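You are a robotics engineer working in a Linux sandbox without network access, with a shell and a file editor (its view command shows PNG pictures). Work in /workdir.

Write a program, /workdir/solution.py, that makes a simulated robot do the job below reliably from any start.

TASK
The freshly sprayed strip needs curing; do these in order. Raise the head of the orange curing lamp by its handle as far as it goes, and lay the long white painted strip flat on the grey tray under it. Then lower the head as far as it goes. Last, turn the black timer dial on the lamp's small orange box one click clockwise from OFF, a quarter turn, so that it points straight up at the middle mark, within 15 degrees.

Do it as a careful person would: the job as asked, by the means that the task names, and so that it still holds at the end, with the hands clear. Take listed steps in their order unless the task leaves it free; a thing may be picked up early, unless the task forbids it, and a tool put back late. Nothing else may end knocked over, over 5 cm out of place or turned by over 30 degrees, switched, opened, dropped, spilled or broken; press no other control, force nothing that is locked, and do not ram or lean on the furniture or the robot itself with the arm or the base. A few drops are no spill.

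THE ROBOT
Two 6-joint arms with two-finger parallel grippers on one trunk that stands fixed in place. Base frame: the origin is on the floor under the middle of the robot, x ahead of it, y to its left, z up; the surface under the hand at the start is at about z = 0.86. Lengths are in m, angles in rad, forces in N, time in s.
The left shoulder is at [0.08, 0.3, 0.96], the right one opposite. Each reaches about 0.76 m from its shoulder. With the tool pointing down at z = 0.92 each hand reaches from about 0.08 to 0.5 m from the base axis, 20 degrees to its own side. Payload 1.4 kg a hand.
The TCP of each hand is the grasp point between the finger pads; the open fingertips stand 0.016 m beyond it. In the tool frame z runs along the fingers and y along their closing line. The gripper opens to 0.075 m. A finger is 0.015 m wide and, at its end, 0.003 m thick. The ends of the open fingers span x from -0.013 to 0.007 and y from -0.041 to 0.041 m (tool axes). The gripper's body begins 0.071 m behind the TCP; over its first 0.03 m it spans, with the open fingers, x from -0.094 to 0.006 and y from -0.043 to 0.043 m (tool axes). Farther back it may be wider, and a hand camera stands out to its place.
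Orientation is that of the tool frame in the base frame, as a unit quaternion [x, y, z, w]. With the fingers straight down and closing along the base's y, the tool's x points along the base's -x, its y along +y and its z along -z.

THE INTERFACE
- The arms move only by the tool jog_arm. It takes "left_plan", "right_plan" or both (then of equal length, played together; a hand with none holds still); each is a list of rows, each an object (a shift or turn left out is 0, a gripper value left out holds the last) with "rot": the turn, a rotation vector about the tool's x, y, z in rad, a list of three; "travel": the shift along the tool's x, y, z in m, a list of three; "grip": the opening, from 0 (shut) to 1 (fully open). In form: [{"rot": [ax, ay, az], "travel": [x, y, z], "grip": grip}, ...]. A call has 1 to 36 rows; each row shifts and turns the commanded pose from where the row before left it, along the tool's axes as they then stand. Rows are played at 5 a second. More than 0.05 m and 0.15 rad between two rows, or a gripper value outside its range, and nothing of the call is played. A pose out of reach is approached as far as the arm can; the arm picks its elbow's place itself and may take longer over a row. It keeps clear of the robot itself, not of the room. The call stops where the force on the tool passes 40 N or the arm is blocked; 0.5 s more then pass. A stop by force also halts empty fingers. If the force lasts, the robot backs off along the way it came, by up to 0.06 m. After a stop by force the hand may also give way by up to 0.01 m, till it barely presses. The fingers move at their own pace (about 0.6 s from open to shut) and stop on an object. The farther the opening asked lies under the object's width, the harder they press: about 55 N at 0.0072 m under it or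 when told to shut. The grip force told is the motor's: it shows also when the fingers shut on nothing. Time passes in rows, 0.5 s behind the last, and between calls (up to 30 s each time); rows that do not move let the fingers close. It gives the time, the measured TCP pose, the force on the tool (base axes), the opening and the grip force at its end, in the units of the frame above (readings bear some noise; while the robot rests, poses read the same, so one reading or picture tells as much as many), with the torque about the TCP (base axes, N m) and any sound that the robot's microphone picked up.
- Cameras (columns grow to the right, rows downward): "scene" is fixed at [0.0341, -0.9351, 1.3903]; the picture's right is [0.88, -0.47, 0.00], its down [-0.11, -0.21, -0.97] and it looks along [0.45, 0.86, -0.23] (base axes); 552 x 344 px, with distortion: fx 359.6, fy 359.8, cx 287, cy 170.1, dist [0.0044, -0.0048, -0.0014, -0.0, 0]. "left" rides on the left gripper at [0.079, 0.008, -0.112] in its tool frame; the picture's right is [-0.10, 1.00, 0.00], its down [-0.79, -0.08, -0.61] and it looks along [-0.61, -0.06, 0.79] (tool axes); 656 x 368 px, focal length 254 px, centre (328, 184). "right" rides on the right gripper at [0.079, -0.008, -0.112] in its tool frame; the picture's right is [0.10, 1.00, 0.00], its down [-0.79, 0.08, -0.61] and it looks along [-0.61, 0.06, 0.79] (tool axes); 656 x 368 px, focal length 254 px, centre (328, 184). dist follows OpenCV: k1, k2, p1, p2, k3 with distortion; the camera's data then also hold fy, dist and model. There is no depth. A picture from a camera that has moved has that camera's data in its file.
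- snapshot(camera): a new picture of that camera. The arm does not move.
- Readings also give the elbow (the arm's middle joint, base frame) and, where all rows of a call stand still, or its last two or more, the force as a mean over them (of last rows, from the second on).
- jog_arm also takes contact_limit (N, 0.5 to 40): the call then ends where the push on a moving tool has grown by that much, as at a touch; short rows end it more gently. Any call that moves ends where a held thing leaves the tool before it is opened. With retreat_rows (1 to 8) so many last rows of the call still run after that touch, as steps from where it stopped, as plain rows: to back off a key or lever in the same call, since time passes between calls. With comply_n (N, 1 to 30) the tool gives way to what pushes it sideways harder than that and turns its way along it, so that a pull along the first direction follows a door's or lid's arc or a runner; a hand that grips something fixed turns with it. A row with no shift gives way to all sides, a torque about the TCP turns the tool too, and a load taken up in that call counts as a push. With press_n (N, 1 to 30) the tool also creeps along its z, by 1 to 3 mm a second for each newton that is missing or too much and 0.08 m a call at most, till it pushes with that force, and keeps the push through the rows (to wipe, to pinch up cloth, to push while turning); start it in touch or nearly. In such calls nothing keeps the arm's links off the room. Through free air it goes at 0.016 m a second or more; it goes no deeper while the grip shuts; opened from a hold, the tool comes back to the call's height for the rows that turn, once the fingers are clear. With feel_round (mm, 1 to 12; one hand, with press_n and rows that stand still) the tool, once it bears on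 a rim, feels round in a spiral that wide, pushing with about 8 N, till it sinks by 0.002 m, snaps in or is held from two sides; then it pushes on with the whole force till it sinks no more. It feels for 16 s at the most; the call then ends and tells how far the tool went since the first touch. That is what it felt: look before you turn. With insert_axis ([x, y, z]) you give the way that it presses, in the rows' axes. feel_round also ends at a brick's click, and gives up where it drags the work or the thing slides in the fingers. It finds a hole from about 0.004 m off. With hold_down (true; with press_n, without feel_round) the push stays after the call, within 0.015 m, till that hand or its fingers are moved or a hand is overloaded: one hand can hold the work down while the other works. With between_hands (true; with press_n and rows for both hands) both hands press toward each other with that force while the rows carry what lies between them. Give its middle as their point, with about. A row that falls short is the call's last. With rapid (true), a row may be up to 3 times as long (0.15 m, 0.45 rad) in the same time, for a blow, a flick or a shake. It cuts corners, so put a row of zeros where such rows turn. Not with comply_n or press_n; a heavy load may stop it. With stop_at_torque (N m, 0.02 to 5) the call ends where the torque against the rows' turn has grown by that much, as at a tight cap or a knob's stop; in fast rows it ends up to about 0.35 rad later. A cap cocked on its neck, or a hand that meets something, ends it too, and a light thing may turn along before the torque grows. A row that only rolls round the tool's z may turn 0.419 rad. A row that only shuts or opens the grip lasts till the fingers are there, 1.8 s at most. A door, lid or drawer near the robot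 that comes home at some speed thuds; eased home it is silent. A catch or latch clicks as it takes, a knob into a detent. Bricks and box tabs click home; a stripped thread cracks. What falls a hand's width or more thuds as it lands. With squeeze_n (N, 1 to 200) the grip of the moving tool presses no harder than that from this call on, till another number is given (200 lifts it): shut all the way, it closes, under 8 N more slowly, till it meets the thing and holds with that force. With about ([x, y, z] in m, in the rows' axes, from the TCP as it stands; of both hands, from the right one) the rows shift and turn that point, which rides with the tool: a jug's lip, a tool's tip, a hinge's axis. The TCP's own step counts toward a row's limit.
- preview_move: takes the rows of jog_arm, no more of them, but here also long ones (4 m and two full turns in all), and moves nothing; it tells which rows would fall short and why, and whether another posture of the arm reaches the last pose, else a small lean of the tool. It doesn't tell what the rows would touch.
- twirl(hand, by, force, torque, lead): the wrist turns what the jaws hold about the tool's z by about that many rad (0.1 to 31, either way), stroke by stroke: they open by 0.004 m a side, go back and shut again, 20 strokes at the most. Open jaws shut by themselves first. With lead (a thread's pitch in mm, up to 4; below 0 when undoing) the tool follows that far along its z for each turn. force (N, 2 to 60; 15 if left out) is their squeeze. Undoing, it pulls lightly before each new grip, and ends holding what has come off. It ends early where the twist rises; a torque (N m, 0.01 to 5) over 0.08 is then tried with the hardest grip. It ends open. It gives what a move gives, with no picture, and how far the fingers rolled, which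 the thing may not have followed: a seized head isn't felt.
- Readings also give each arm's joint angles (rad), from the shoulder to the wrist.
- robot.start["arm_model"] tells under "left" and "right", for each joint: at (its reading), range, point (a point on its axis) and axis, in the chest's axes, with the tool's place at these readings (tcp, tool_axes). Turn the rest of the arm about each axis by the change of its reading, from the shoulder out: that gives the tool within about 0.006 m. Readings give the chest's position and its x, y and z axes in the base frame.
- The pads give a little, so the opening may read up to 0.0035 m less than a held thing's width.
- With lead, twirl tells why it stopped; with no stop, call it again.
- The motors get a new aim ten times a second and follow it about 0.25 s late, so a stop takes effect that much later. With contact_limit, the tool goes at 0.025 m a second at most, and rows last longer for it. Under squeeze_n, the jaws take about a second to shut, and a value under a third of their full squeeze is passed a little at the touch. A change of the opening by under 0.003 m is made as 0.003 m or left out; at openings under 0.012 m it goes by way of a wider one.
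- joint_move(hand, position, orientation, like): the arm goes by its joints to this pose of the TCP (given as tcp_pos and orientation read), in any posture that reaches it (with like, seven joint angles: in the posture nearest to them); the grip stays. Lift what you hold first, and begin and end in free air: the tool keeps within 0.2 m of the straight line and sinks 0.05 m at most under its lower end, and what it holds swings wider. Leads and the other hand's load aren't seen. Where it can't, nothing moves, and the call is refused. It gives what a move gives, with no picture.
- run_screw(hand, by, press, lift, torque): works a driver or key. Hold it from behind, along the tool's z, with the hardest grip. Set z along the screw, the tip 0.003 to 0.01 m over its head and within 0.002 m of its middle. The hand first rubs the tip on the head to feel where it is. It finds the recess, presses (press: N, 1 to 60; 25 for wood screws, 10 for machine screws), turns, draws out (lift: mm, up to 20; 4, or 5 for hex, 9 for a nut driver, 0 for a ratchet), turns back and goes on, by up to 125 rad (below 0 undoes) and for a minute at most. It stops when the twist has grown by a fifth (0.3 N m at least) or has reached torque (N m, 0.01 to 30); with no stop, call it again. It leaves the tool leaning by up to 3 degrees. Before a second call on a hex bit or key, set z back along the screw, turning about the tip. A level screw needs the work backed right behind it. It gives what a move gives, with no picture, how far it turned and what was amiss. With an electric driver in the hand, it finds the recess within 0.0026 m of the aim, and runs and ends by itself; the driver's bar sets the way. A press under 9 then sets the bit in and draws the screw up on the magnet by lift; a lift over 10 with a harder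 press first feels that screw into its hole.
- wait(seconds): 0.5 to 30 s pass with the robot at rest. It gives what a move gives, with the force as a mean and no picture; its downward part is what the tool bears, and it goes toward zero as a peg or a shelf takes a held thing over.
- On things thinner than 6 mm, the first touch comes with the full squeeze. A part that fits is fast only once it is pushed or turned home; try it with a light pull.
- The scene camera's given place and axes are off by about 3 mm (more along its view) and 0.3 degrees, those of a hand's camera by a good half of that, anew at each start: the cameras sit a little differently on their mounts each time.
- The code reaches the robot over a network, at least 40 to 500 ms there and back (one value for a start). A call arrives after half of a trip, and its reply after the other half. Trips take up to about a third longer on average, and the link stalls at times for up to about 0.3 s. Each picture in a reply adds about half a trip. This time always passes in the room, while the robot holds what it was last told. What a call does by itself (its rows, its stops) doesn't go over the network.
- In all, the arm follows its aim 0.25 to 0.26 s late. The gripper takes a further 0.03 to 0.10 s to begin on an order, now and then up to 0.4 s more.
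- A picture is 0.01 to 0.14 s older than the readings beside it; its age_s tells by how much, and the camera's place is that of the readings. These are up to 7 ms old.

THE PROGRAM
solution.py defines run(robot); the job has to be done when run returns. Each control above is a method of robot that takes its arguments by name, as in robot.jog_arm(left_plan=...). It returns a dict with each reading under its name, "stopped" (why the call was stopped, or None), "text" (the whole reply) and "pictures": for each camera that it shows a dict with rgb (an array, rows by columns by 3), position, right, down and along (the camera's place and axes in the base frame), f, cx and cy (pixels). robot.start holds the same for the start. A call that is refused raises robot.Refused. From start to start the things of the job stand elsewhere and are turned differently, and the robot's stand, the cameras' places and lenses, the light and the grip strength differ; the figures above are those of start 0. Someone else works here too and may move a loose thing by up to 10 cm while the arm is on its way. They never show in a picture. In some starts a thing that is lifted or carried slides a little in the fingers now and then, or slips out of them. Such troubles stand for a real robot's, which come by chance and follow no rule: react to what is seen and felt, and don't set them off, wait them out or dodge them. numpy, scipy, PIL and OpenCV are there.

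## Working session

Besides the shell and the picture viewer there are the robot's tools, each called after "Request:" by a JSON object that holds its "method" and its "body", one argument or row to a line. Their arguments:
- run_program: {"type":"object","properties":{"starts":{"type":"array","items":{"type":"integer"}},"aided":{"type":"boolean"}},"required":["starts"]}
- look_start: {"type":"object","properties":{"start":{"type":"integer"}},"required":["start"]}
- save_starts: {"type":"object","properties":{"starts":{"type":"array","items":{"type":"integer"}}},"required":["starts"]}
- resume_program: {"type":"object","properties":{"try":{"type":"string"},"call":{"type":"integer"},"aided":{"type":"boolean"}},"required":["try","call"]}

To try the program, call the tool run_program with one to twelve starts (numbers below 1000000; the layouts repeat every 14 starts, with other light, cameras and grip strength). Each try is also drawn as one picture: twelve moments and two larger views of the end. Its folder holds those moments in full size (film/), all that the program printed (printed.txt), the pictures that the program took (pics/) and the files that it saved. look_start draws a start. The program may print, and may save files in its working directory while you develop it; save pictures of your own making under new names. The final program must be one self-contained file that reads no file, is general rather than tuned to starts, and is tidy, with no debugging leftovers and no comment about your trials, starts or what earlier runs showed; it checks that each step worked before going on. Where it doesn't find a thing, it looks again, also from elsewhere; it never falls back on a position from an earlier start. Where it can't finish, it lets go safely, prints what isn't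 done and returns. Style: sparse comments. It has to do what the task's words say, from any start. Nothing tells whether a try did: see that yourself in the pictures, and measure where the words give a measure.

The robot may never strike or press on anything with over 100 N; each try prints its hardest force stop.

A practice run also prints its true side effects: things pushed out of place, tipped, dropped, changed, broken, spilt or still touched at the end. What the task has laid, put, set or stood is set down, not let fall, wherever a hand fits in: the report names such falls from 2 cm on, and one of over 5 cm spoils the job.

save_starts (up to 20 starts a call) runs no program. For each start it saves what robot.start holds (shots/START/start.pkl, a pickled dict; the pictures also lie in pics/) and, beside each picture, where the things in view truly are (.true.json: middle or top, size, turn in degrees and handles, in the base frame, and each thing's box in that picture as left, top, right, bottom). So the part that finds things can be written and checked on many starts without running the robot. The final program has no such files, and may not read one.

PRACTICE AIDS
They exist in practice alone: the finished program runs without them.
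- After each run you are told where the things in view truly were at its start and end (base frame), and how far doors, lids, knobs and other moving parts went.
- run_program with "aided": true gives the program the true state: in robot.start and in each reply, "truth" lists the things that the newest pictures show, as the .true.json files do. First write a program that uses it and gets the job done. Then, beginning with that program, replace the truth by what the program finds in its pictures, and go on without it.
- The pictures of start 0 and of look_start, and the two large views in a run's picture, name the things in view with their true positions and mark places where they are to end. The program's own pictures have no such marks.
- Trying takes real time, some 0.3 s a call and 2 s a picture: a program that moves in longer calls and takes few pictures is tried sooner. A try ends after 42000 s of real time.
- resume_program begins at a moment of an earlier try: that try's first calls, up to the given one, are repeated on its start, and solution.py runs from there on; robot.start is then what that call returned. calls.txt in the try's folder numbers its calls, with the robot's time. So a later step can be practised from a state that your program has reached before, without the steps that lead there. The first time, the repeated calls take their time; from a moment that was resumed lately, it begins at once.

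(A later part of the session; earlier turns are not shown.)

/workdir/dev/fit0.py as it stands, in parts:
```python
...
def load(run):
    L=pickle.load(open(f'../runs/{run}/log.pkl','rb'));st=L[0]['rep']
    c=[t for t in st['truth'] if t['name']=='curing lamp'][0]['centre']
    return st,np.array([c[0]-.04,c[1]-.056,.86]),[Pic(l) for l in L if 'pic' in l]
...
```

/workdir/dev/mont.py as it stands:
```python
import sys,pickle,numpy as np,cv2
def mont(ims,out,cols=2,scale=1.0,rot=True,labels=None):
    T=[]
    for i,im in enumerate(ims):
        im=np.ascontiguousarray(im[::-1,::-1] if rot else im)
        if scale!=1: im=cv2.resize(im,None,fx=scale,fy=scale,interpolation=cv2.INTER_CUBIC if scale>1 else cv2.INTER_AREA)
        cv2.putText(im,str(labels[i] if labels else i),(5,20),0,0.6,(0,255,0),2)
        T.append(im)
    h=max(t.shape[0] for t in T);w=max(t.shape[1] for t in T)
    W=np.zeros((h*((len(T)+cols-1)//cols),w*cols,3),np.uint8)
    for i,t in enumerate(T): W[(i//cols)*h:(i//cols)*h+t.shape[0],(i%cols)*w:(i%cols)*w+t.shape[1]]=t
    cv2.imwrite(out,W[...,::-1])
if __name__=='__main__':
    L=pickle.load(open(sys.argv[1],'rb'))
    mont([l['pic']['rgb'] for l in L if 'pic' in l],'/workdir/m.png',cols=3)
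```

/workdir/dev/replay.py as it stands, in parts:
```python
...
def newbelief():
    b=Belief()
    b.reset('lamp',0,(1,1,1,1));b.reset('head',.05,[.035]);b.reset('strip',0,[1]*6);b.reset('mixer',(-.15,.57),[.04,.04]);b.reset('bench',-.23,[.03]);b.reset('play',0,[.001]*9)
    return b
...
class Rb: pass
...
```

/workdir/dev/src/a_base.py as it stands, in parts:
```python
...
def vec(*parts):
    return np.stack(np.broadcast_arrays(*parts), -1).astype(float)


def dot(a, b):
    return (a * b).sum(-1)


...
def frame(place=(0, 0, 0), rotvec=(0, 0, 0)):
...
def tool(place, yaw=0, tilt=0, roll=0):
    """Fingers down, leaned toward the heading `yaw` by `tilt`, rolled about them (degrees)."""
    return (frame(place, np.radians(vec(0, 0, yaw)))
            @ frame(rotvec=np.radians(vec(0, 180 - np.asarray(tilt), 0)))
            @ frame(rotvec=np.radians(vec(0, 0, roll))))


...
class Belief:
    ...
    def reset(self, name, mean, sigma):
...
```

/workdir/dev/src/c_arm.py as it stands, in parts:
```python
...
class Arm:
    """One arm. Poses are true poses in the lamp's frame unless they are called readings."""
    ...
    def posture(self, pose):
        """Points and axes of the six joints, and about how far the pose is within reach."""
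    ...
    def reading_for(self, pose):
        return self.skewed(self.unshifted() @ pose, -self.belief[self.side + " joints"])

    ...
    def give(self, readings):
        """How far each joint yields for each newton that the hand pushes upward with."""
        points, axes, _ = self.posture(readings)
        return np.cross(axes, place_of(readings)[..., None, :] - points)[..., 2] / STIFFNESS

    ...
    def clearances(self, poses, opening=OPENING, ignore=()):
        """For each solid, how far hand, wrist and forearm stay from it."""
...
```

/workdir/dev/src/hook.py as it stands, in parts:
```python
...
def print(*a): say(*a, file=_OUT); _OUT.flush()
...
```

```bash
cd /workdir; ls; ls runs | tail -20; ls runs/007_start11; cat runs/007_start11/printed.txt | cut -c1-200 | head -90
```

```text
dev
m.png
m1.png
m2.png
m3.png
m_left.png
m_scene.png
pics
runs
shots
solution.py
start0
002_start0
003_start0
004_start11
004_start2
004_start6
004_start9
005_start9
006_start9
007_start0
007_start1
007_start11
007_start12
007_start2
007_start23
007_start3
007_start37
008_start12
calls.txt
film
film.png
log.pkl
pics
printed.txt
solution.py
    pic 0 fingers OK q0.96 n54 s1 [ 0.3  0.7 -0.7] []
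  l t2.8 n10 at [ 292.1  250.1 1076.9] lag [ 0.1 -0.2 -2.2] [-0.2  0.5 -0.2] F [1.  0.3 0. ] w75.0  
    pic 1 fingers OK q0.96 n54 s1 [ 0.7  0.1 -1. ] []
  r t5.5 n10 at [ 293.5 -248.6 1076.8] lag [ 1.5  2.  -2.2] [0.  0.6 0. ] F [ 1.  -0.6 -0.6] w75.0  
  r t6.6 n2 at [ 293.5 -248.6 1076.9] lag [ 1.5  2.  -2.1] [-0.   0.6  0. ] F [ 1.1 -0.4 -0.7] w75.0  
    pic 2 lamp OK q0.89 n188 s0 [ 694.4 -225.   860.2] [-0.8]
    pic 2 bench OK q1.00 n70 s0 [-239.3] []
  r t9.3 n3 at [-399.4  -30.8  216.1] lag [ 0.9  1.7 -0.4] [0.1 0.2 0. ] F [ 0.6  0.1 -0.1] w45.0  
  r t11.3 n7 at [-262.2    1.1  319. ] lag [-2.1  1.2 -1.1] [0.2 0.7 0.1] F [-0.9 -1.3 -2.4] w45.0  
    pic 3 lamp OK q0.92 n121 s6 [ 688.5 -217.9  858.5] [0.4]
    pic 3 head OK q1.00 n68 s1 [55.1] []
  r t16.6 n15 at [-164.6  -11.2  345. ] lag [ 0.3 -2.7  5.1] [ 0.4 -0.9  0.1] F [ 0.3 -0.5  1.3] w45.0  
    pic 4 lamp OK q0.90 n60 s2 [ 688.1 -217.3  857.7] [0.6]
    pic 4 head OK q0.94 n36 s3 [54.8] []
  r t18.2 n2 at [-151.1   -5.8  335.7] lag [-0.7  0.1  0.6] [0.  0.  0.2] F [-3.7 -1.7 -1.3] w45.0  
  r t19.2 n2 at [-150.1   -7.7  338.8] lag [-0.8  0.9 -0.8] [-0.1  0.3  0.1] F [-4.6 -2.3 -1.4] w45.0  
  r t20.6 n4 at [-118.7   -8.9  342.2] lag [-3.7 -0.4  1.9] [ 0.  -0.  -0.3] F [-7.8 -2.9 -3.6] w45.0  
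  r t21.6 n2 at [-115.8   -8.   340.5] lag [-4.5  0.   2.1] [-0.  -0.1 -0.3] F [-5.7 -2.4 -1.6] w45.0  
  r t23.1 n3 at [-115.2   -8.2  341.1] lag [-3.9 -0.2  2.7] [-0.  -0.3 -0.2] F [-0.6  0.1  1. ] w13.8  
  r t24.7 n5 at [-116.2   -8.1  343.2] lag [  7.2   4.9 -32.5] [-1.4  3.8 -0.5] F [-4.7 -2.1 -9.9] w13.8  
  r t25.9 n3 at [-116.5   -8.6  344.2] lag [ 13.5   7.9 -50.6] [-2.5  6.5 -0.7] F [-11.3  -6.3 -17.5] w13.8  
  r t27.1 n3 at [-116.9   -9.   345.5] lag [ 20.4  11.4 -67. ] [-3.6  9.2 -0.8] F [ -0.2   0.9 -13.5] w13.8  
  r t28.3 n3 at [-117.2   -8.8  346.7] lag [ 28.1  15.9 -83.4] [-4.8 11.8 -0.9] F [  1.6   0.9 -16.7] w13.8  
  r t29.5 n3 at [-118.    -9.4  348.1] lag [ 36.3  20.1 -99.3] [-5.6 14.3 -1. ] F [  2.8   2.2 -19.4] w13.8  
  r t30.6 n2 at [-117.9   -9.2  348.1] lag [  41.1   22.8 -108. ] [-6.1 15.7 -1. ] F [-10.7  -5.2 -29.5] w13.8  
  r t31.6 n2 at [-117.9   -9.   348.7] lag [  45.8   25.5 -115.1] [-6.7 17.  -0.9] F [ -2.9  -1.6 -27. ] w13.8  
  r t32.6 n2 at [-118.2   -9.9  349.5] lag [  50.6   27.3 -122.8] [-7.2 18.2 -1.1] F [  1.2   0.5 -25.8] w13.8  
  r t33.6 n2 at [-118.    -9.7  351. ] lag [  55.9   30.2 -129.6] [-7.9 19.4 -1. ] F [ -5.9  -2.4 -30. ] w13.8  
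  r t34.6 n2 at [-118.3   -9.7  352.9] lag [  61.2   33.2 -136.7] [-8.3 20.5 -1.1] F [ -5.3  -2.4 -33. ] w13.8  
  r t35.8 n2 at [-116.7   -8.7  347.6] lag [  68.8   37.4 -151. ] [-9.  22.7 -0.7] F [-6.8 -3.6 -7. ] w13.8 stopped in row 2 (right hand): the arm was blocked; the commanded pose is now the measured o
  r t36.8 n2 at [-116.1   -8.5  347.4] lag [-0.9  0.1 -0.2] [0.1 0.4 0.1] F [-5.8 -3.2 -5.4] w13.8  
  r t38.2 n3 at [-115.6   -8.3  351.7] lag [-0.7  0.2  4. ] [-0.1 -0.7 -0.2] F [-1.4 -0.2 -1.3] w44.7  
  r t39.4 n3 at [-165.7   -9.6  353. ] lag [ 3.7 -1.3  4.8] [-0.  -0.8 -0.4] F [6.6 2.9 2.2] w44.7  
    pic 5 lamp OK q0.97 n61 s1 [ 687.2 -216.5  858.7] [0.6]
    pic 5 head OK q0.90 n31 s1 [49.6] []
  r t42.6 n4 at [-164.4   -9.6  350.6] lag [ 0.5 -1.   5.1] [-0.2 -0.5 -0.5] F [1.7 1.  0. ] w44.7  
    pic 6 lamp OK q0.90 n61 s1 [ 687.  -216.5  858.8] [0.6]
    pic 6 head OK q0.92 n37 s0 [49.6] []
  r t44.1 n2 at [-155.9   -8.9  352.4] lag [-5.5 -1.2 12. ] [ 0.2 -1.5 -0.8] F [-4.  -1.7 -1.8] w44.7  
  r t45.1 n2 at [-147.9   -8.4  342.5] lag [-3.3 -0.9  9.2] [ 0.1 -1.1 -0.7] F [-5.5 -2.1 -1.6] w44.7  
  r t46.1 n2 at [-148.    -8.3  342.4] lag [-1.3 -0.5  6.3] [-0.3 -0.4 -0.6] F [-2.6 -0.3 -1.3] w44.7  
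  r t47.1 n2 at [-148.3   -8.2  344.9] lag [ 0.3 -0.   5.8] [-0.1 -1.  -0.5] F [ 1.6  1.5 -1.9] w44.7  
  r t48.5 n4 at [-119.9  -10.1  356.1] lag [-5.  -1.5 10.5] [ 0.1 -0.9 -0.6] F [-9.6 -2.6 -4.2] w44.7  
  r t49.5 n2 at [-116.7   -8.5  350.8] lag [-6.8 -1.3 15.9] [ 0.3 -1.7 -0.8] F [0.2 0.3 1.8] w44.7  
  r t50.6 n2 at [-114.    -8.8  343.8] lag [-5.7 -1.4 14.4] [ 0.4 -1.5 -0.5] F [0.  0.4 0.4] w44.7  
  r t52.0 n3 at [-114.1   -8.6  344.7] lag [-5.8 -1.2 15.3] [ 0.4 -1.6 -0.5] F [-1.3  0.2  1.2] w13.8  
  r t53.8 n6 at [-115.4   -9.1  347.7] lag [  8.2   4.2 -33. ] [-1.8  4.3 -0.1] F [ -5.3  -2.6 -12.2] w13.8  
  r t55.0 n3 at [-115.5   -9.6  348.8] lag [ 15.    7.4 -50.7] [-2.7  6.9 -0.6] F [-11.3  -5.6 -19.4] w13.8  
  r t56.2 n3 at [-116.4   -9.4  350.4] lag [ 21.5  11.5 -66.8] [-3.8  9.3 -0.6] F [  2.2   0.8 -13.7] w13.8  
  r t57.5 n3 at [-116.7   -8.3  351.4] lag [ 29.5  17.1 -83.9] [-5.  11.9 -0.9] F [  2.7   1.  -19.9] w13.8  
  r t58.7 n3 at [-116.7   -8.4  351.9] lag [  38.4   21.7 -100.5] [-6.  14.3 -1.4] F [ -0.7  -0.8 -22. ] w13.8  
  r t59.7 n2 at [-117.    -9.   352.9] lag [  42.9   23.6 -107.4] [-6.4 15.6 -1.4] F [  1.5  -0.4 -24.8] w13.8  
  r t60.7 n2 at [-116.8   -9.7  353.4] lag [  48.1   25.6 -115.7] [-6.9 16.9 -1.5] F [-14.9  -6.8 -35.4] w13.8  
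  r t62.2 n2 at [-114.8   -8.7  346.8] lag [  55.2   29.4 -130.4] [-7.5 18.9 -1.2] F [ 3.5  2.5 -2.3] w13.8  
  r t63.2 n2 at [-114.8   -8.4  347. ] lag [  58.6   31.4 -131.7] [-8.  19.6 -1.5] F [ 4.   2.6 -1.1] w13.8  
  r t64.2 n2 at [-115.    -8.5  347.4] lag [  63.7   34.1 -139.1] [-8.5 20.9 -1.5] F [-0.1  0.3 -5.8] w13.8  
  r t65.3 n2 at [-115.3   -8.8  348.1] lag [  68.8   36.7 -146.3] [-9.2 22.1 -1.4] F [ 2.4  0.5 -7.1] w13.8  
  r t66.3 n2 at [-115.2   -9.1  348.6] lag [  74.6   39.5 -153.8] [-9.6 23.3 -1.6] F [ -3.7  -2.2 -11.5] w13.8  
  r t67.3 n2 at [-115.8   -8.7  349. ] lag [  79.9   43.  -161.1] [-10.1  24.6  -1.5] F [  2.   -0.3 -10.1] w13.8  
  r t68.3 n2 at [-115.9   -9.3  349.7] lag [  85.8   45.6 -167.8] [-10.6  25.9  -1.6] F [  1.    0.  -12.8] w13.8  
  r t69.3 n2 at [-116.    -9.8  350.2] lag [  91.9   48.4 -175. ] [-11.   27.1  -1.5] F [ -2.7  -1.4 -16.9] w13.8  
  r t70.4 n2 at [-116.1   -9.9  351. ] lag [  98.2   51.6 -181.4] [-11.5  28.4  -1.5] F [ -5.   -2.4 -19.8] w13.8  
  r t72.6 n8 at [-113.3   -4.1  290.8] lag [  2.    4.8 -46.2] [ 0.   3.8 -0.3] F [-1.  -3.2 15.7] w13.8  
  r t74.0 n3 at [-115.8   -4.2  276.2] lag [ -0.5   4.7 -60.9] [-0.6  5.3 -1.8] F [-3.3 -3.  12.8] w45.9  
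  r t75.2 n3 at [-158.2    0.3  228.6] lag [  12.4    9.8 -108.6] [-6.4 17.2 -0.6] F [0.7 0.8 0.1] w44.7  
    pic 7 lamp FAIL q0.60 n149 s4 [ 687.1 -216.5  858.8] [0.6]
  r t79.9 n16 at [-250.7   11.7  227.8] lag [ 10.4  12.6 -95.4] [-7.5 18.2 -1.2] F [-1.4  0.2 -3.5] w44.7  
    pic 8 lamp OK q0.99 n267 s9 [ 687.4 -216.1  859.1] [0.8]
    pic 8 head OK q0.72 n29 s2 [100.4] []
  r t85.1 n16 at [-166.5   -3.9  180.8] lag [  -0.4    5.9 -113.1] [-6.8 17.6 -1. ] F [3.6 2.8 0. ] w44.7  
    pic 9 lamp FAIL q0.59 n114 s4 [ 687.4 -216.2  859.2] [0.8]
  r t87.1 n5 at [-122.5    4.1  289.4] lag [  26.9   19.4 -118.5] [-6.6 16.8 -1.7] F [2.5 2.8 1.2] w44.7  
  r t88.1 n2 at [-142.5   -6.8  296. ] lag [  34.6   21.9 -117. ] [-7.2 17.6 -1.7] F [5.  1.9 1.1] w44.7  
  r t89.1 n2 at [-150.3  -10.8  299.4] lag [  34.5   20.4 -112.2] [-7.  17.4 -1.4] F [4.4 2.9 1.3] w44.7  
  r t90.2 n2 at [-151.4  -10.3  296.5] lag [  32.9   19.1 -110.3] [-6.8 16.9 -1.3] F [2.7 1.8 1.4] w44.7  
  r t92.8 n10 at [-123.3   -5.3  172.4] lag [  -8.1    4.  -121.6] [-6.7 16.8 -1.4] F [-4.2 -1.5  0.5] w44.7  
  r t94.4 n5 at [-79.8   8.  233. ] lag [  27.2   21.6 -182.9] [-10.9  25.8  -3.8] F [-17.6  -7.  -11.2] w43.5  
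  r t95.8 n4 at [-81.5   6.7 238.4] lag [  61.3   38.2 -238.8] [-16.1  36.5  -5.3] F [-15.6  -3.2 -24.2] w42.3  
  r t96.9 n3 at [-86.2   6.3 237. ] lag [  90.8   54.3 -296.2] [-21.9  49.3  -8.2] F [ 0.3  0.2 -0.8] w41.3 stopped in row 3 (right hand): the force on the tool passed its limit at 40 N (the readings 
  r t98.3 n4 at [-99.3  -1.2 247.2] lag [ 15.7   8.  -46.7] [-5.3 10.1  2.5] F [ 5.3  4.  -5.2] w40.5  
  r t99.5 n3 at [-101.4   -2.8  252.3] lag [ 29.2  14.3 -88.3] [-11.   20.7   4.2] F [  7.8   5.3 -14.4] w39.9  
  r t100.7 n3 at [-107.3   -3.8  260. ] lag [  36.7   19.7 -122.6] [-18.4  33.6   3.2] F [-13.3  -5.5 -26. ] w38.8  
  r t102.1 n3 at [-108.8   -3.   269.7] lag [  35.1   20.4 -113.2] [-17.3  31.1   2.4] F [ -9.3  -2.5 -23.4] w0.0  
  r t103.8 n3 at [-115.4   -3.4  268.4] lag [  28.5   20.  -114.7] [-17.7  33.    0.3] F [ -7.5   0.6 -22.3] w42.7  
  r t105.0 n3 at [-201.8  -29.9  397.1] lag [-2.5 -6.4 11.6] [ 1.3 -2.8  1.9] F [-0.1  1.3  1.8] w45.2  
    pic 10 lamp OK q0.75 n53 s3 [ 687.1 -216.7  859. ] [0.7]
    pic 10 head FAIL q0.53 n53 s18 [126.6] []
  r t110.7 n16 at [-257.    -2.8  319.1] lag [ 2.7 -3.1 -0.8] [ 0.7 -1.2  0.9] F [ 1.  -0.5  1.5] w45.2  
    pic 11 lamp OK q0.86 n97 s1 [ 687.  -216.5  859. ] [0.8]
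    pic 11 head OK q0.89 n57 s17 [76.8] []
```

View /workdir/start0/pics/000_scene.png

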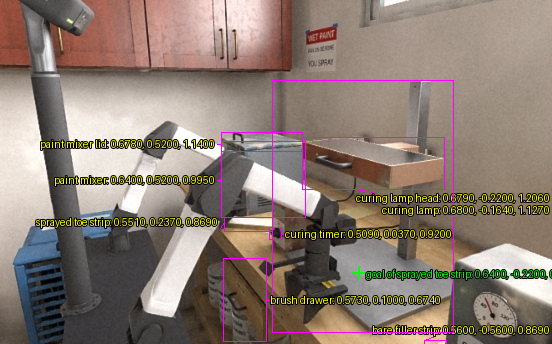

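```bash
cd /workdir; python3 - <<'E'
import pickle,numpy as np
L=pickle.load(open('runs/007_start11/log.pkl','rb'))['log']
for l in L:
    t=l['rep']['time_s']
    if 34<t<36.5 or 60<t<63.5:
        print(t,l['rep']['text'][:900].replace('\n',' | '));print()
E
grep -n "RAMP" -A40 runs/008_start12/dev.txt | awk '/RAMP 90 70 2/,0' | cut -c1-220 | head -30
```

```text
34.6 time_s: 34.6 | left_tcp_pos: [0.2902, 0.2494, 1.0786] | left_orientation: [0.001, 0.967, -0.002, 0.256] | left_contact_force: [-0.1, 0.2, -0.9] | left_wrist_torque: [-0.06, 0.01, 0.0] | left_grip_width: 0.075 | left_gripper_force: 0.1 | left_joint angles: [0.262, -0.363, 0.0, 1.754, 1.244, 1.695, 0.227] | left_elbow: [-0.0111, 0.319, 1.2069] | right_tcp_pos: [0.5592, -0.2286, 1.2145] | right_orientation: [-0.219, 0.667, -0.656, 0.276] | right_contact_force: [-5.3, -2.4, -33.0] | right_wrist_torque: [0.37, 0.26, 0.13] | right_grip_width: 0.0138 | right_gripper_force: 50.2 | right_joint angles: [0.49, 0.534, 0.0, 1.182, -0.209, 2.915, -1.553] | right_elbow: [0.1961, -0.2269, 1.1871] | right joints allow a turn about the tool's z of: [3.665, -0.349] | chest position: [0.0006, -0.0003, 0.96] | chest axes: [[1.0, 0.0, -0.0005], [0.0, 1.0, 0.0002], [0.0005, -0.0002, 1.0]]

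35.8 time_s: 35.8 | left_tcp_pos: [0.2902, 0.2494, 1.0785] | left_orientation: [0.002, 0.967, -0.003, 0.256] | left_contact_force: [0.3, 0.3, -0.1] | left_wrist_torque: [-0.01, -0.03, 0.0] | left_grip_width: 0.075 | left_gripper_force: 0.0 | left_joint angles: [0.262, -0.361, 0.0, 1.754, 1.244, 1.695, 0.227] | left_elbow: [-0.0111, 0.319, 1.2069] | right_tcp_pos: [0.5609, -0.2275, 1.2093] | right_orientation: [-0.227, 0.668, -0.654, 0.273] | right_contact_force: [-6.8, -3.6, -7.0] | right_wrist_torque: [-0.12, -0.09, 0.02] | right_grip_width: 0.0138 | right_gripper_force: 50.4 | right_joint angles: [0.49, 0.539, 0.0, 1.178, -0.164, 2.909, -1.52] | right_elbow: [0.197, -0.227, 1.187] | right joints allow a turn about the tool's z of: [3.491, -0.524] | chest position: [0.0001, -0.0002, 0.96] | chest axes: [[1.0, -0.0002, -0.0001], [0.0002, 1.0, 0.0], [0.0001, 0.0, 1.0]] | stops so far: 1 | stopped in row 2 (right hand): the arm was blo

60.7 time_s: 60.7 | left_tcp_pos: [0.2903, 0.2495, 1.0785] | left_orientation: [0.002, 0.967, -0.003, 0.256] | left_contact_force: [0.4, -0.4, 0.2] | left_wrist_torque: [0.01, 0.03, 0.0] | left_grip_width: 0.075 | left_gripper_force: 0.1 | left_joint angles: [0.262, -0.361, 0.0, 1.754, 1.244, 1.695, 0.227] | left_elbow: [-0.0111, 0.319, 1.2069] | right_tcp_pos: [0.5607, -0.2285, 1.2155] | right_orientation: [-0.22, 0.667, -0.657, 0.275] | right_contact_force: [-14.9, -6.8, -35.4] | right_wrist_torque: [0.17, -0.1, -0.02] | right_grip_width: 0.0138 | right_gripper_force: 49.8 | right_joint angles: [0.489, 0.543, 0.0, 1.162, -0.194, 2.915, -1.55] | right_elbow: [0.1979, -0.2272, 1.1861] | right joints allow a turn about the tool's z of: [3.665, -0.349] | chest position: [0.0006, -0.0003, 0.96] | chest axes: [[1.0, 0.0, -0.0005], [0.0, 1.0, 0.0002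], [0.0005, -0.0002, 1.0]] | stops so far: 1

62.2 time_s: 62.2 | left_tcp_pos: [0.2903, 0.2495, 1.0785] | left_orientation: [0.002, 0.967, -0.003, 0.256] | left_contact_force: [0.1, -0.5, 0.5] | left_wrist_torque: [-0.02, -0.03, -0.01] | left_grip_width: 0.075 | left_gripper_force: 0.0 | left_joint angles: [0.262, -0.361, 0.0, 1.754, 1.244, 1.695, 0.227] | left_elbow: [-0.0111, 0.319, 1.2069] | right_tcp_pos: [0.5627, -0.2274, 1.209] | right_orientation: [-0.225, 0.668, -0.655, 0.272] | right_contact_force: [3.5, 2.5, -2.3] | right_wrist_torque: [0.12, 0.06, -0.02] | right_grip_width: 0.0138 | right_gripper_force: 50.1 | right_joint angles: [0.489, 0.548, 0.0, 1.169, -0.175, 2.913, -1.531] | right_elbow: [0.1992, -0.2259, 1.1849] | right joints allow a turn about the tool's z of: [3.491, -0.524] | chest position: [0.0002, -0.0001, 0.96] | chest axes: [[1.0, 0.0, -0.0001], [0.0, 1.0, 0.0], [0.0001, 0.0, 1.0]] | stops so far: 1

63.2 time_s: 63.2 | left_tcp_pos: [0.2903, 0.2495, 1.0785] | left_orientation: [0.002, 0.967, -0.003, 0.256] | left_contact_force: [-0.2, -0.2, 0.5] | left_wrist_torque: [-0.01, 0.02, -0.01] | left_grip_width: 0.075 | left_gripper_force: 0.2 | left_joint angles: [0.262, -0.361, 0.0, 1.754, 1.244, 1.695, 0.227] | left_elbow: [-0.0111, 0.319, 1.2069] | right_tcp_pos: [0.5625, -0.2273, 1.2091] | right_orientation: [-0.22, 0.666, -0.657, 0.275] | right_contact_force: [4.0, 2.6, -1.1] | right_wrist_torque: [0.18, 0.24, -0.04] | right_grip_width: 0.0138 | right_gripper_force: 50.2 | right_joint angles: [0.489, 0.548, 0.0, 1.187, -0.236, 2.913, -1.564] | right_elbow: [0.1992, -0.2259, 1.1849] | right joints allow a turn about the tool's z of: [3.491, -0.524] | chest position: [0.0002, -0.0001, 0.96] | chest axes: [[1.0, 0.0, -0.0001], [0.0, 1.0, 0.0], [0.0001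, 0.0, 1.0]] | stops so far: 1

208:RAMP 90 70 2 41.0 [ 0.  -5.8 -4.1 -8.9  0.6 -4.4]
209-  r t199.3 n2 at [-163.2   -0.9  397.5] lag [ 1.7 -1.   2.4] [-0.3 -0.6  0.5] F [3.1 2.7 2.2] w44.7  
210-  r t200.4 n2 at [-156.9   -1.3  401.7] lag [-5.2 -2.4  9.1] [ 0.1 -1.3  0.5] F [-8.5 -4.3 -5.8] w44.7  
211-  r t201.4 n2 at [-149.9    1.5  394.4] lag [-5.1 -1.   8.5] [-0.  -1.   0.5] F [-4.1 -2.2 -2.9] w44.7  
212-  r t202.8 n4 at [-120.8   -1.4  403.3] lag [-5.9 -1.5  8.2] [ 0.3 -1.3  0.3] F [-5.5 -2.8 -3.7] w44.7  
213-  r t203.8 n2 at [-113.8   -0.1  395.8] lag [-4.7 -1.6  9.1] [ 0.2 -1.4  0.4] F [-8.7 -3.5 -4.5] w44.7  
214-  r t205.2 n3 at [-114.1    0.   392.8] lag [-4.9 -1.4  6.1] [ 0.1 -0.7  0. ] F [-5.3 -2.1  0.1] w13.8  
215-  r t210.5 n32 at [-115.4    0.5  396.8] lag [ 134.9   74.4 -199.3] [-14.9  35.6   1.4] F [-6.3 -4.6 -6.5] w13.8 stopped in row 24 (right hand): the arm was blocked; the commanded pose is  
216-stopped in row 24 (right hand): the arm was blocked; the commanded pose is now the measured one
217-  r t211.6 n3 at [-115.1    1.3  396.5] lag [ 0.3  0.8 -0.3] [-0.1  0.   0.1] F [-1.8 -1.6 -1.4] w13.8  
218-  r t213.0 n3 at [-115.2    1.3  400.4] lag [-0.3 -0.1  3.8] [-0.2 -0.7  0.1] F [-2.3 -1.1 -1.4] w44.7  
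219-  r t214.4 n3 at [-163.5    2.6  401.2] lag [0.9 0.5 3.9] [ 0.1 -1.5 -0.6] F [3.3 1.6 3.9] w44.7  
220:RAMP 90 70 3 41.0 [ 0.  -5.8 -4.1 -8.9  0.6 -4.4]
221-  r t215.4 n2 at [-165.     1.1  400. ] lag [-0.2  1.   4.8] [ 0.1 -1.3 -0.3] F [1.3 0.7 0.7] w44.7  
222-  r t216.3 n2 at [-157.4   -1.1  401. ] lag [-7.7 -0.2 10.7] [ 0.3 -2.1 -0.7] F [-4.  -1.9 -2.6] w44.7  
223-  r t217.3 n2 at [-148.1   -0.3  394.4] lag [-5.8 -0.5 10.2] [ 0.2 -1.8 -0.7] F [-4.3 -1.7 -1.9] w44.7  
224-  r t218.5 n3 at [-122.5   -0.6  406.4] lag [-7.7 -0.7 11.1] [ 0.7 -2.2 -0.7] F [-5.6 -2.4 -3.8] w44.7  
225-  r t219.5 n2 at [-114.3   -0.   396.1] lag [-7.1 -0.7 12.2] [ 0.3 -2.2 -1. ] F [-5.6 -2.4 -3.6] w44.7  
226-  r t221.0 n3 at [-113.2    0.2  394.1] lag [-5.9 -0.4 10.3] [ 0.5 -1.9 -0.8] F [-7.1 -2.9 -0.7] w13.5  
227-  r t223.2 n8 at [-115.1    1.   398.3] lag [ 24.5  14.4 -56.2] [-4.1  8.4 -0.6] F [ 2.5  1.3 -5.6] w13.5  
228-  r t224.2 n2 at [-115.4    1.4  398.7] lag [ 26.6  16.2 -60.6] [-4.3  9.1 -0.7] F [ 1.5  0.3 -8.2] w13.5  
229-  r t225.4 n3 at [-115.4    1.4  398.7] lag [ 26.6  16.2 -60.6] [-4.3  9.1 -0.7] F [ 2.1 -0.4 -9. ] w13.5  
230-F 13.0 [2.02, 0.55, -8.38]
231-  r t226.8 n2 at [-113.7    1.7  393.3] lag [ 38.6  22.2 -85. ] [-5.6 12.8 -0.7] F [-2.  -3.   0.1] w13.5 stopped in row 2 (right hand): the arm was blocked; the commanded pose is n 
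232-F 17.0 None
233-  r t228.0 n3 at [-113.5    1.8  393.2] lag [ 0.2  0.1 -0.1] [-0.  0.  0.] F [-0.1 -0.2  0.7] w13.5  
234-  r t229.4 n3 at [-113.6    1.5  394.8] lag [-0.1 -0.3  1.6] [-0.1 -0.2 -0. ] F [0.8 0.9 0. ] w44.5  
235-  r t230.6 n3 at [-161.8    2.8  397.8] lag [1.2 0.2 4. ] [ 0.  -0.7  0.2] F [5.4 0.9 3.3] w44.5  
```

```bash
cd /workdir/dev; cat lever2.py; cat replay.py | head -40; cat force.py; grep -n "RAMP" ../runs/008_start12/dev.txt; grep -n "blocked\|passed" ../runs/008_start12/dev.txt | cut -c1-150
```

```text
from replay import *
rb=Rb();rb.start=pickle.load(open('../shots/9/start.pkl','rb'));b=newbelief();b.reset('mixer',(-.177,.59),[.001]*2);b.reset('bench',-.24,[.001])
R=Arm(rb,'right',b);b.reset('right joints',0,[.01]*6)
for X,Y in[(.59,-.17),(.59,-.22),(.64,-.17),(.64,-.22),(.69,-.17),(.69,-.22)]:
    b.reset('lamp',(X,Y,.86,0),[.001]*4);b.reset('head',.055,[.001])
    for sp in(0.001,12):
        def hold(v,dx=0,dz=0): return tool(vec(-.115+dx,v[...,0],.34+dz),0,v[...,2],-90)@frame(rotvec=np.radians(vec(0,v[...,1],0)))
        def cost(v):
            T=hold(v);top=hold(v,0,.055)
            g=np.maximum(np.abs(R.give(R.reading_for(T))).max(-1),np.abs(R.give(R.reading_for(top))).max(-1))
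            return (300*g+R.risk(T,.03,('handle',),.004)+peril(R.slack(top),.004)+peril(R.slack(hold(v,-.04))+.005,.004)
                +peril(R.posture(R.straining(top,35))[2]+.005,.004)+peril(.04-np.abs(v[...,0]),.003))
        v=minimise(cost,[0,30,90],[.02,15,sp],20,300);T=hold(v);g=R.give(R.reading_for(T));P,A,s=R.posture(R.reading_for(T))
        print(X,Y,v*[1000,1,1],'cap %.0f'%(.26/np.abs(g).max()),g*1000,'swing %.0f'%np.degrees(np.arcsin(abs(dot(A[5],A[1])))),'slack %.0f %.0f %.0f'%(s*1000,R.slack(hold(v,0,.055))*1000,R.posture(R.straining(hold(v,0,.055),35))[2]*1000),R.clearances(T,.03)[5:7]*1000)
import pickle,sys,time,numpy as np,cv2
exec(''.join(open(f'/workdir/dev/src/{n}.py').read() for n in('a_base','b_vision','c_arm')).replace("        surprise = (x - prior) @ information @ (x - prior)\n","        surprise = (x - prior) @ information @ (x - prior)\n        self.__dict__.setdefault('dbg',[]).append((part,pixels,agree,surprise))\n"))
np.set_printoptions(precision=2,suppress=True,linewidth=170)
from mont import mont
def newbelief():
    b=Belief()
    b.reset('lamp',0,(1,1,1,1));b.reset('head',.05,[.035]);b.reset('strip',0,[1]*6);b.reset('mixer',(-.15,.57),[.04,.04]);b.reset('bench',-.23,[.03]);b.reset('play',0,[.001]*9)
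    return b
def draw(pic):
    im=np.clip(pic.rgb,0,255).astype(np.uint8).copy()
    for part,px,ag,_ in getattr(pic,'dbg',[]):
        for u,g in zip(px,ag): cv2.circle(im,tuple((u*16).round().astype(int)),20,(0,255,0) if g else (255,0,255),-1,cv2.LINE_AA,4)
    return im
class Rb: pass
if __name__=='__main__':
  for run in sys.argv[1:]:
    L=pickle.load(open(f'../runs/{run}/log.pkl','rb'));rb=Rb();rb.start=L[0]['rep'];b=newbelief()
    A={s:Arm(rb,s,b) for s in('left','right')};T={t['name']:t for t in rb.start['truth']};c=T['curing lamp']['centre'];O=np.array([c[0]-.04,c[1]-.056,.86])
    print(run,O,np.array(T['sprayed toe strip']['centre'])-O,T['sprayed toe strip']['yaw']);ims=[]
    for i,l in enumerate([l for l in L if 'pic' in l]):
        t0=time.time();a=A[l['side']];a.reply=l['rep'];pic=Picture(a,l['pic']);r=''
        if i in(0,16): r+='F' if pic.fit('fingers') else 'f'
        r+='L' if (pic.find_lamp(.86) if i==0 else pic.fit('lamp')) else 'l'
        if 4<=i<=9: r+='H' if pic.fit('head') else 'h'
        if i in(0,16,19,20): r+='B' if pic.fit('bench') else 'b'
        if i in(16,): r+='M' if pic.fit('mixer') else 'm'
        if i in(16,19,20,21,22,23): r+='S' if pic.find_strip() else 's'
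        ims.append(draw(pic))
        print(i,r,' '.join('%s %.2f/%d/%.0f'%(d[0],d[2].mean(),len(d[2]),d[3]) for d in getattr(pic,'dbg',[])),'| %.1fs'%(time.time()-t0),(b['lamp'][:3]-O)*1000,b['head']*1000,b['bench']*1000,b['mixer']*1000,(b['strip'][:3]*1000,np.degrees(b['strip'][3]).round(1)) if 'S' in r else '')
    for s in A: print(s,np.degrees(b[s+' joints']),b[s+' shift']*1000,b[s+' camera']*1000)
    mont([ims[i] for i in(0,3,4,5,6,11,16,19,20,21,22,23) if i<len(ims)],'../m.png',cols=3)
import pickle,sys,glob,numpy as np
for run in sorted(glob.glob('/workdir/runs/'+sys.argv[1])):
    L=[l['rep'] for l in pickle.load(open(run+'/log.pkl','rb'))['log'] if l['side']=='right']
    h=np.array([([t['now'] for t in r.get('truth',[]) if 'head' in t['name']]+[np.nan])[0] for r in L]);F=np.array([r['right_contact_force'][2] for r in L])
    d=np.diff(h);up=-F[1:][(d<-.003)];dn=F[1:][d>.003]
    print(run[14:],'up',np.round(np.median(up),1) if len(up) else None,'down',np.round(np.median(dn),1) if len(dn) else None,'maxF',-F.min(),F.max(),'range',np.nanmin(h),np.nanmax(h),'grip',max(r['right_gripper_force'] for r in L),[r['stopped'][30:60] for r in L if r['stopped']],open(run+'/printed.txt').read().split('\n')[-2][:60])
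40:RAMP 90 76 0 47.0 [ 0.  -5.8 -3.9 -7.   0.6 -4.4]
89:RAMP 90 62 0 33.0 [  0.   -5.8  -4.5 -11.4   0.6  -4.4]
102:RAMP 90 45 0 19.0 [  0.   -5.9  -5.1 -15.9   0.5  -4.4]
115:RAMP 112 62 0 37.0 [ 0.  -5.8 -4.1 -7.7 10.8 -4.1]
138:RAMP 125 55 0 35.0 [ 0.  -5.8 -3.8 -5.9 13.2 -3.6]
194:RAMP 90 70 1 41.0 [ 0.  -5.8 -4.1 -8.9  0.6 -4.4]
208:RAMP 90 70 2 41.0 [ 0.  -5.8 -4.1 -8.9  0.6 -4.4]
220:RAMP 90 70 3 41.0 [ 0.  -5.8 -4.1 -8.9  0.6 -4.4]
33:  r t38.2 n2 at [-116.7  -11.2  395.2] lag [  59.2   32.2 -113.3] [-7.  17.4  0.2] F [4.3 1.5 3.2] w13.5 stopped in row 2 (right hand): the force o
84:  r t79.5 n2 at [-116.     0.3  394.2] lag [  56.3   32.1 -109.3] [-7.  16.3 -0.3] F [-1.2 -0.8 -1.9] w13.5 stopped in row 2 (right hand): the arm 
97:  r t94.1 n2 at [-115.     0.3  392.2] lag [ 29.2  15.8 -76.8] [-5.  12.9 -0.4] F [-2.1 -1.4 -0.4] w13.8 stopped in row 2 (right hand): the arm was
109:  r t107.9 n10 at [-114.7    1.4  390.7] lag [ 32.4  16.6 -93. ] [-5.5 16.4  0.4] F [-4.  -1.4 -0.7] w13.8 stopped in row 10 (right hand): the arm
110:  r t110.0 n5 at [-115.     2.5  389.3] lag [  35.6   19.4 -101.5] [-5.9 17.7  0.5] F [-2.  -1.5  0.7] w13.8 stopped in row 5 (right hand): the ar
133:  r t132.7 n2 at [-111.4    2.3  387.4] lag [  39.6   10.  -101.9] [ 0.5 17.6 -5.9] F [-4.2 -3.5 -2.9] w13.8 stopped in row 2 (right hand): the ar
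189:  r t178.6 n2 at [-107.1   -4.4  397.6] lag [  89.2    3.5 -137.6] [ 3.8 41.2 -0.5] F [-3.6 -0.4 -3.8] w13.5 stopped in row 2 (right hand): the fo
202:  r t193.8 n15 at [-114.9    1.5  394.7] lag [ 46.1  26.7 -97.3] [-6.5 16.5 -0.5] F [3.7 1.7 2.4] w13.8 stopped in row 3 (right hand): the force o
204:stopped in row 3 (right hand): the force on the tool passed its limit at 40 N (the readings are from after the stop); the commanded pose is now th
215:  r t210.5 n32 at [-115.4    0.5  396.8] lag [ 134.9   74.4 -199.3] [-14.9  35.6   1.4] F [-6.3 -4.6 -6.5] w13.8 stopped in row 24 (right hand): t
216:stopped in row 24 (right hand): the arm was blocked; the commanded pose is now the measured one
231:  r t226.8 n2 at [-113.7    1.7  393.3] lag [ 38.6  22.2 -85. ] [-5.6 12.8 -0.7] F [-2.  -3.   0.1] w13.5 stopped in row 2 (right hand): the arm w
```

```bash
cd /workdir/dev; cat > lever3.py <<'E'
from replay import *
rb=Rb();rb.start=pickle.load(open('../shots/9/start.pkl','rb'));b=newbelief();b.reset('mixer',(-.177,.59),[.001]*2);b.reset('bench',-.24,[.001])
R=Arm(rb,'right',b);b.reset('right joints',0,[.01]*6);print(R.base)
for X,Y in[(.69,-.22),(.69,-.17),(.64,-.22)]:
    b.reset('lamp',(X,Y,.86,0),[.001]*4);b.reset('head',0,[.001])
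    for roll in(-90,90):
      for sgn in (1,-1):
        y,be,p=np.meshgrid(np.arange(-.04,.041,.01),sgn*np.arange(0,75.,2),np.arange(50,141.,4),indexing='ij');y,be,p=y.ravel(),be.ravel(),p.ravel()
        T=tool(vec(-.115,y,.395),0,p,roll)@frame(rotvec=np.radians(vec(0,be,0)))
        P,A,s=R.posture(R.reading_for(T));g=np.abs(R.give(R.reading_for(T))[:,3:]).max(1)*10
        span=norm(P[:,3]-P[:,1],axis=1);h=np.sqrt(np.maximum(.258**2-span**2/4,0));c=R.clearances(T,.03,('handle',)).min(0)
        for lim in(.06,.075,.09,.11):
            ok=(s>0)&(c>.003)&(g<lim)
            if ok.any():
                i=np.argmax(np.where(ok,h,-1));print(X,Y,roll,'lim',lim,'y %.2f be %.0f p %.0f'%(y[i],be[i],p[i]),'h %.3f lever %.3f clear %.3f'%(h[i],g[i],c[i]),'swing %.0f'%np.degrees(np.arcsin(abs(dot(A[i,5],A[i,1])))),R.give(R.reading_for(T[i]))*1000)
E
python3 lever3.py; python3 - <<'E'
import pickle
s=pickle.load(open('/workdir/shots/9/start.pkl','rb'))
print(s['arm_model']['right'])
E
```

```text
[ 0.06 -0.3   0.96]
0.69 -0.22 -90 lim 0.06 y -0.01 be 52 p 94 h 0.076 lever 0.060 clear 0.009 swing 79 [ 0.   -5.88 -3.77 -6.    3.82 -4.43]
0.69 -0.22 -90 lim 0.075 y -0.04 be 50 p 98 h 0.103 lever 0.073 clear 0.011 swing 73 [ 0.   -5.84 -4.02 -7.31  5.38 -4.4 ]
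0.69 -0.22 -90 lim 0.09 y -0.02 be 40 p 106 h 0.130 lever 0.090 clear 0.017 swing 64 [ 0.   -5.88 -4.27 -8.98  8.07 -4.27]
0.69 -0.22 -90 lim 0.11 y -0.03 be 20 p 134 h 0.164 lever 0.108 clear 0.013 swing 33 [  0.    -6.02  -4.31 -10.83   9.95  -3.19]
0.69 -0.22 90 lim 0.09 y -0.04 be 52 p 106 h 0.126 lever 0.090 clear 0.003 swing 66 [ 0.   -5.85 -4.27 -8.97 -7.05  4.27]
0.69 -0.22 90 lim 0.11 y -0.04 be 28 p 138 h 0.164 lever 0.107 clear 0.013 swing 35 [  0.    -6.    -4.31 -10.71 -10.39   2.97]
0.69 -0.17 -90 lim 0.06 y -0.04 be 50 p 94 h 0.072 lever 0.060 clear 0.013 swing 79 [ 0.   -5.92 -3.76 -5.96  4.   -4.43]
0.69 -0.17 -90 lim 0.075 y -0.04 be 44 p 98 h 0.101 lever 0.075 clear 0.019 swing 72 [ 0.   -5.92 -4.04 -7.49  5.71 -4.4 ]
0.69 -0.17 -90 lim 0.09 y -0.03 be 36 p 106 h 0.126 lever 0.088 clear 0.017 swing 64 [ 0.   -5.96 -4.26 -8.85  8.42 -4.27]
0.69 -0.17 -90 lim 0.11 y -0.04 be 16 p 134 h 0.161 lever 0.108 clear 0.013 swing 32 [  0.    -6.1   -4.3  -10.76   9.74  -3.19]
0.69 -0.17 90 lim 0.11 y -0.03 be 36 p 138 h 0.158 lever 0.109 clear 0.013 swing 39 [  0.    -6.07  -4.39 -10.93 -10.72   2.97]
0.64 -0.22 -90 lim 0.06 y -0.03 be 52 p 94 h 0.127 lever 0.058 clear 0.009 swing 79 [ 0.   -5.19 -3.85 -5.79  4.04 -4.43]
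0.64 -0.22 -90 lim 0.075 y -0.03 be 46 p 98 h 0.144 lever 0.073 clear 0.019 swing 73 [ 0.   -5.18 -4.06 -7.31  5.71 -4.4 ]
0.64 -0.22 -90 lim 0.09 y -0.04 be 40 p 106 h 0.162 lever 0.088 clear 0.017 swing 64 [ 0.   -5.19 -4.24 -8.8   8.21 -4.27]
0.64 -0.22 -90 lim 0.11 y -0.04 be 22 p 130 h 0.189 lever 0.108 clear 0.013 swing 38 [  0.    -5.33  -4.25 -10.82  10.19  -3.4 ]
0.64 -0.22 90 lim 0.09 y -0.04 be 50 p 110 h 0.161 lever 0.087 clear 0.005 swing 65 [ 0.   -5.19 -4.21 -8.54 -8.73  4.17]
0.64 -0.22 90 lim 0.11 y -0.04 be 30 p 134 h 0.188 lever 0.107 clear 0.013 swing 38 [  0.    -5.32  -4.26 -10.75 -10.55   3.19]
{'at': [0.00524, 0.46443, 0.0, 1.62682, 1.04161, 1.57987, -0.00436], 'range': [[-2.58309, 3.01942], [-1.53589, 2.05949], [0.0, 0.0], [0.03491, 3.05433], [-1.53589, 1.53589], [0.03491, 3.10669], [-2.05949, 2.05949]], 'point': [[0.06, -0.3, -0.0409], [0.08, -0.2999, 0.0], [0.08, -0.2999, 0.0], [0.1983, -0.2992, 0.236], [0.4407, -0.298, 0.1662], [0.4808, -0.2978, 0.0926], [0.4416, -0.2983, 0.0569]], 'axis': [[0.0, 0.0, 1.0], [-0.0053, 1.0, 0.0], [0.0, 0.0, 0.0], [-0.0053, 1.0, 0.0], [-0.0053, 1.0, 0.0], [-1.0, -0.0053, -0.0087], [0.0088, -0.009, -0.9999]], 'slides': [False, False, False, False, False, False, False], 'tcp': [0.3988, -0.2999, -0.0744], 'tool_axes': [[-0.9999, -0.0096, -0.0087], [-0.0095, 0.9999, -0.0091], [0.0088, -0.009, -0.9999]]}
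```

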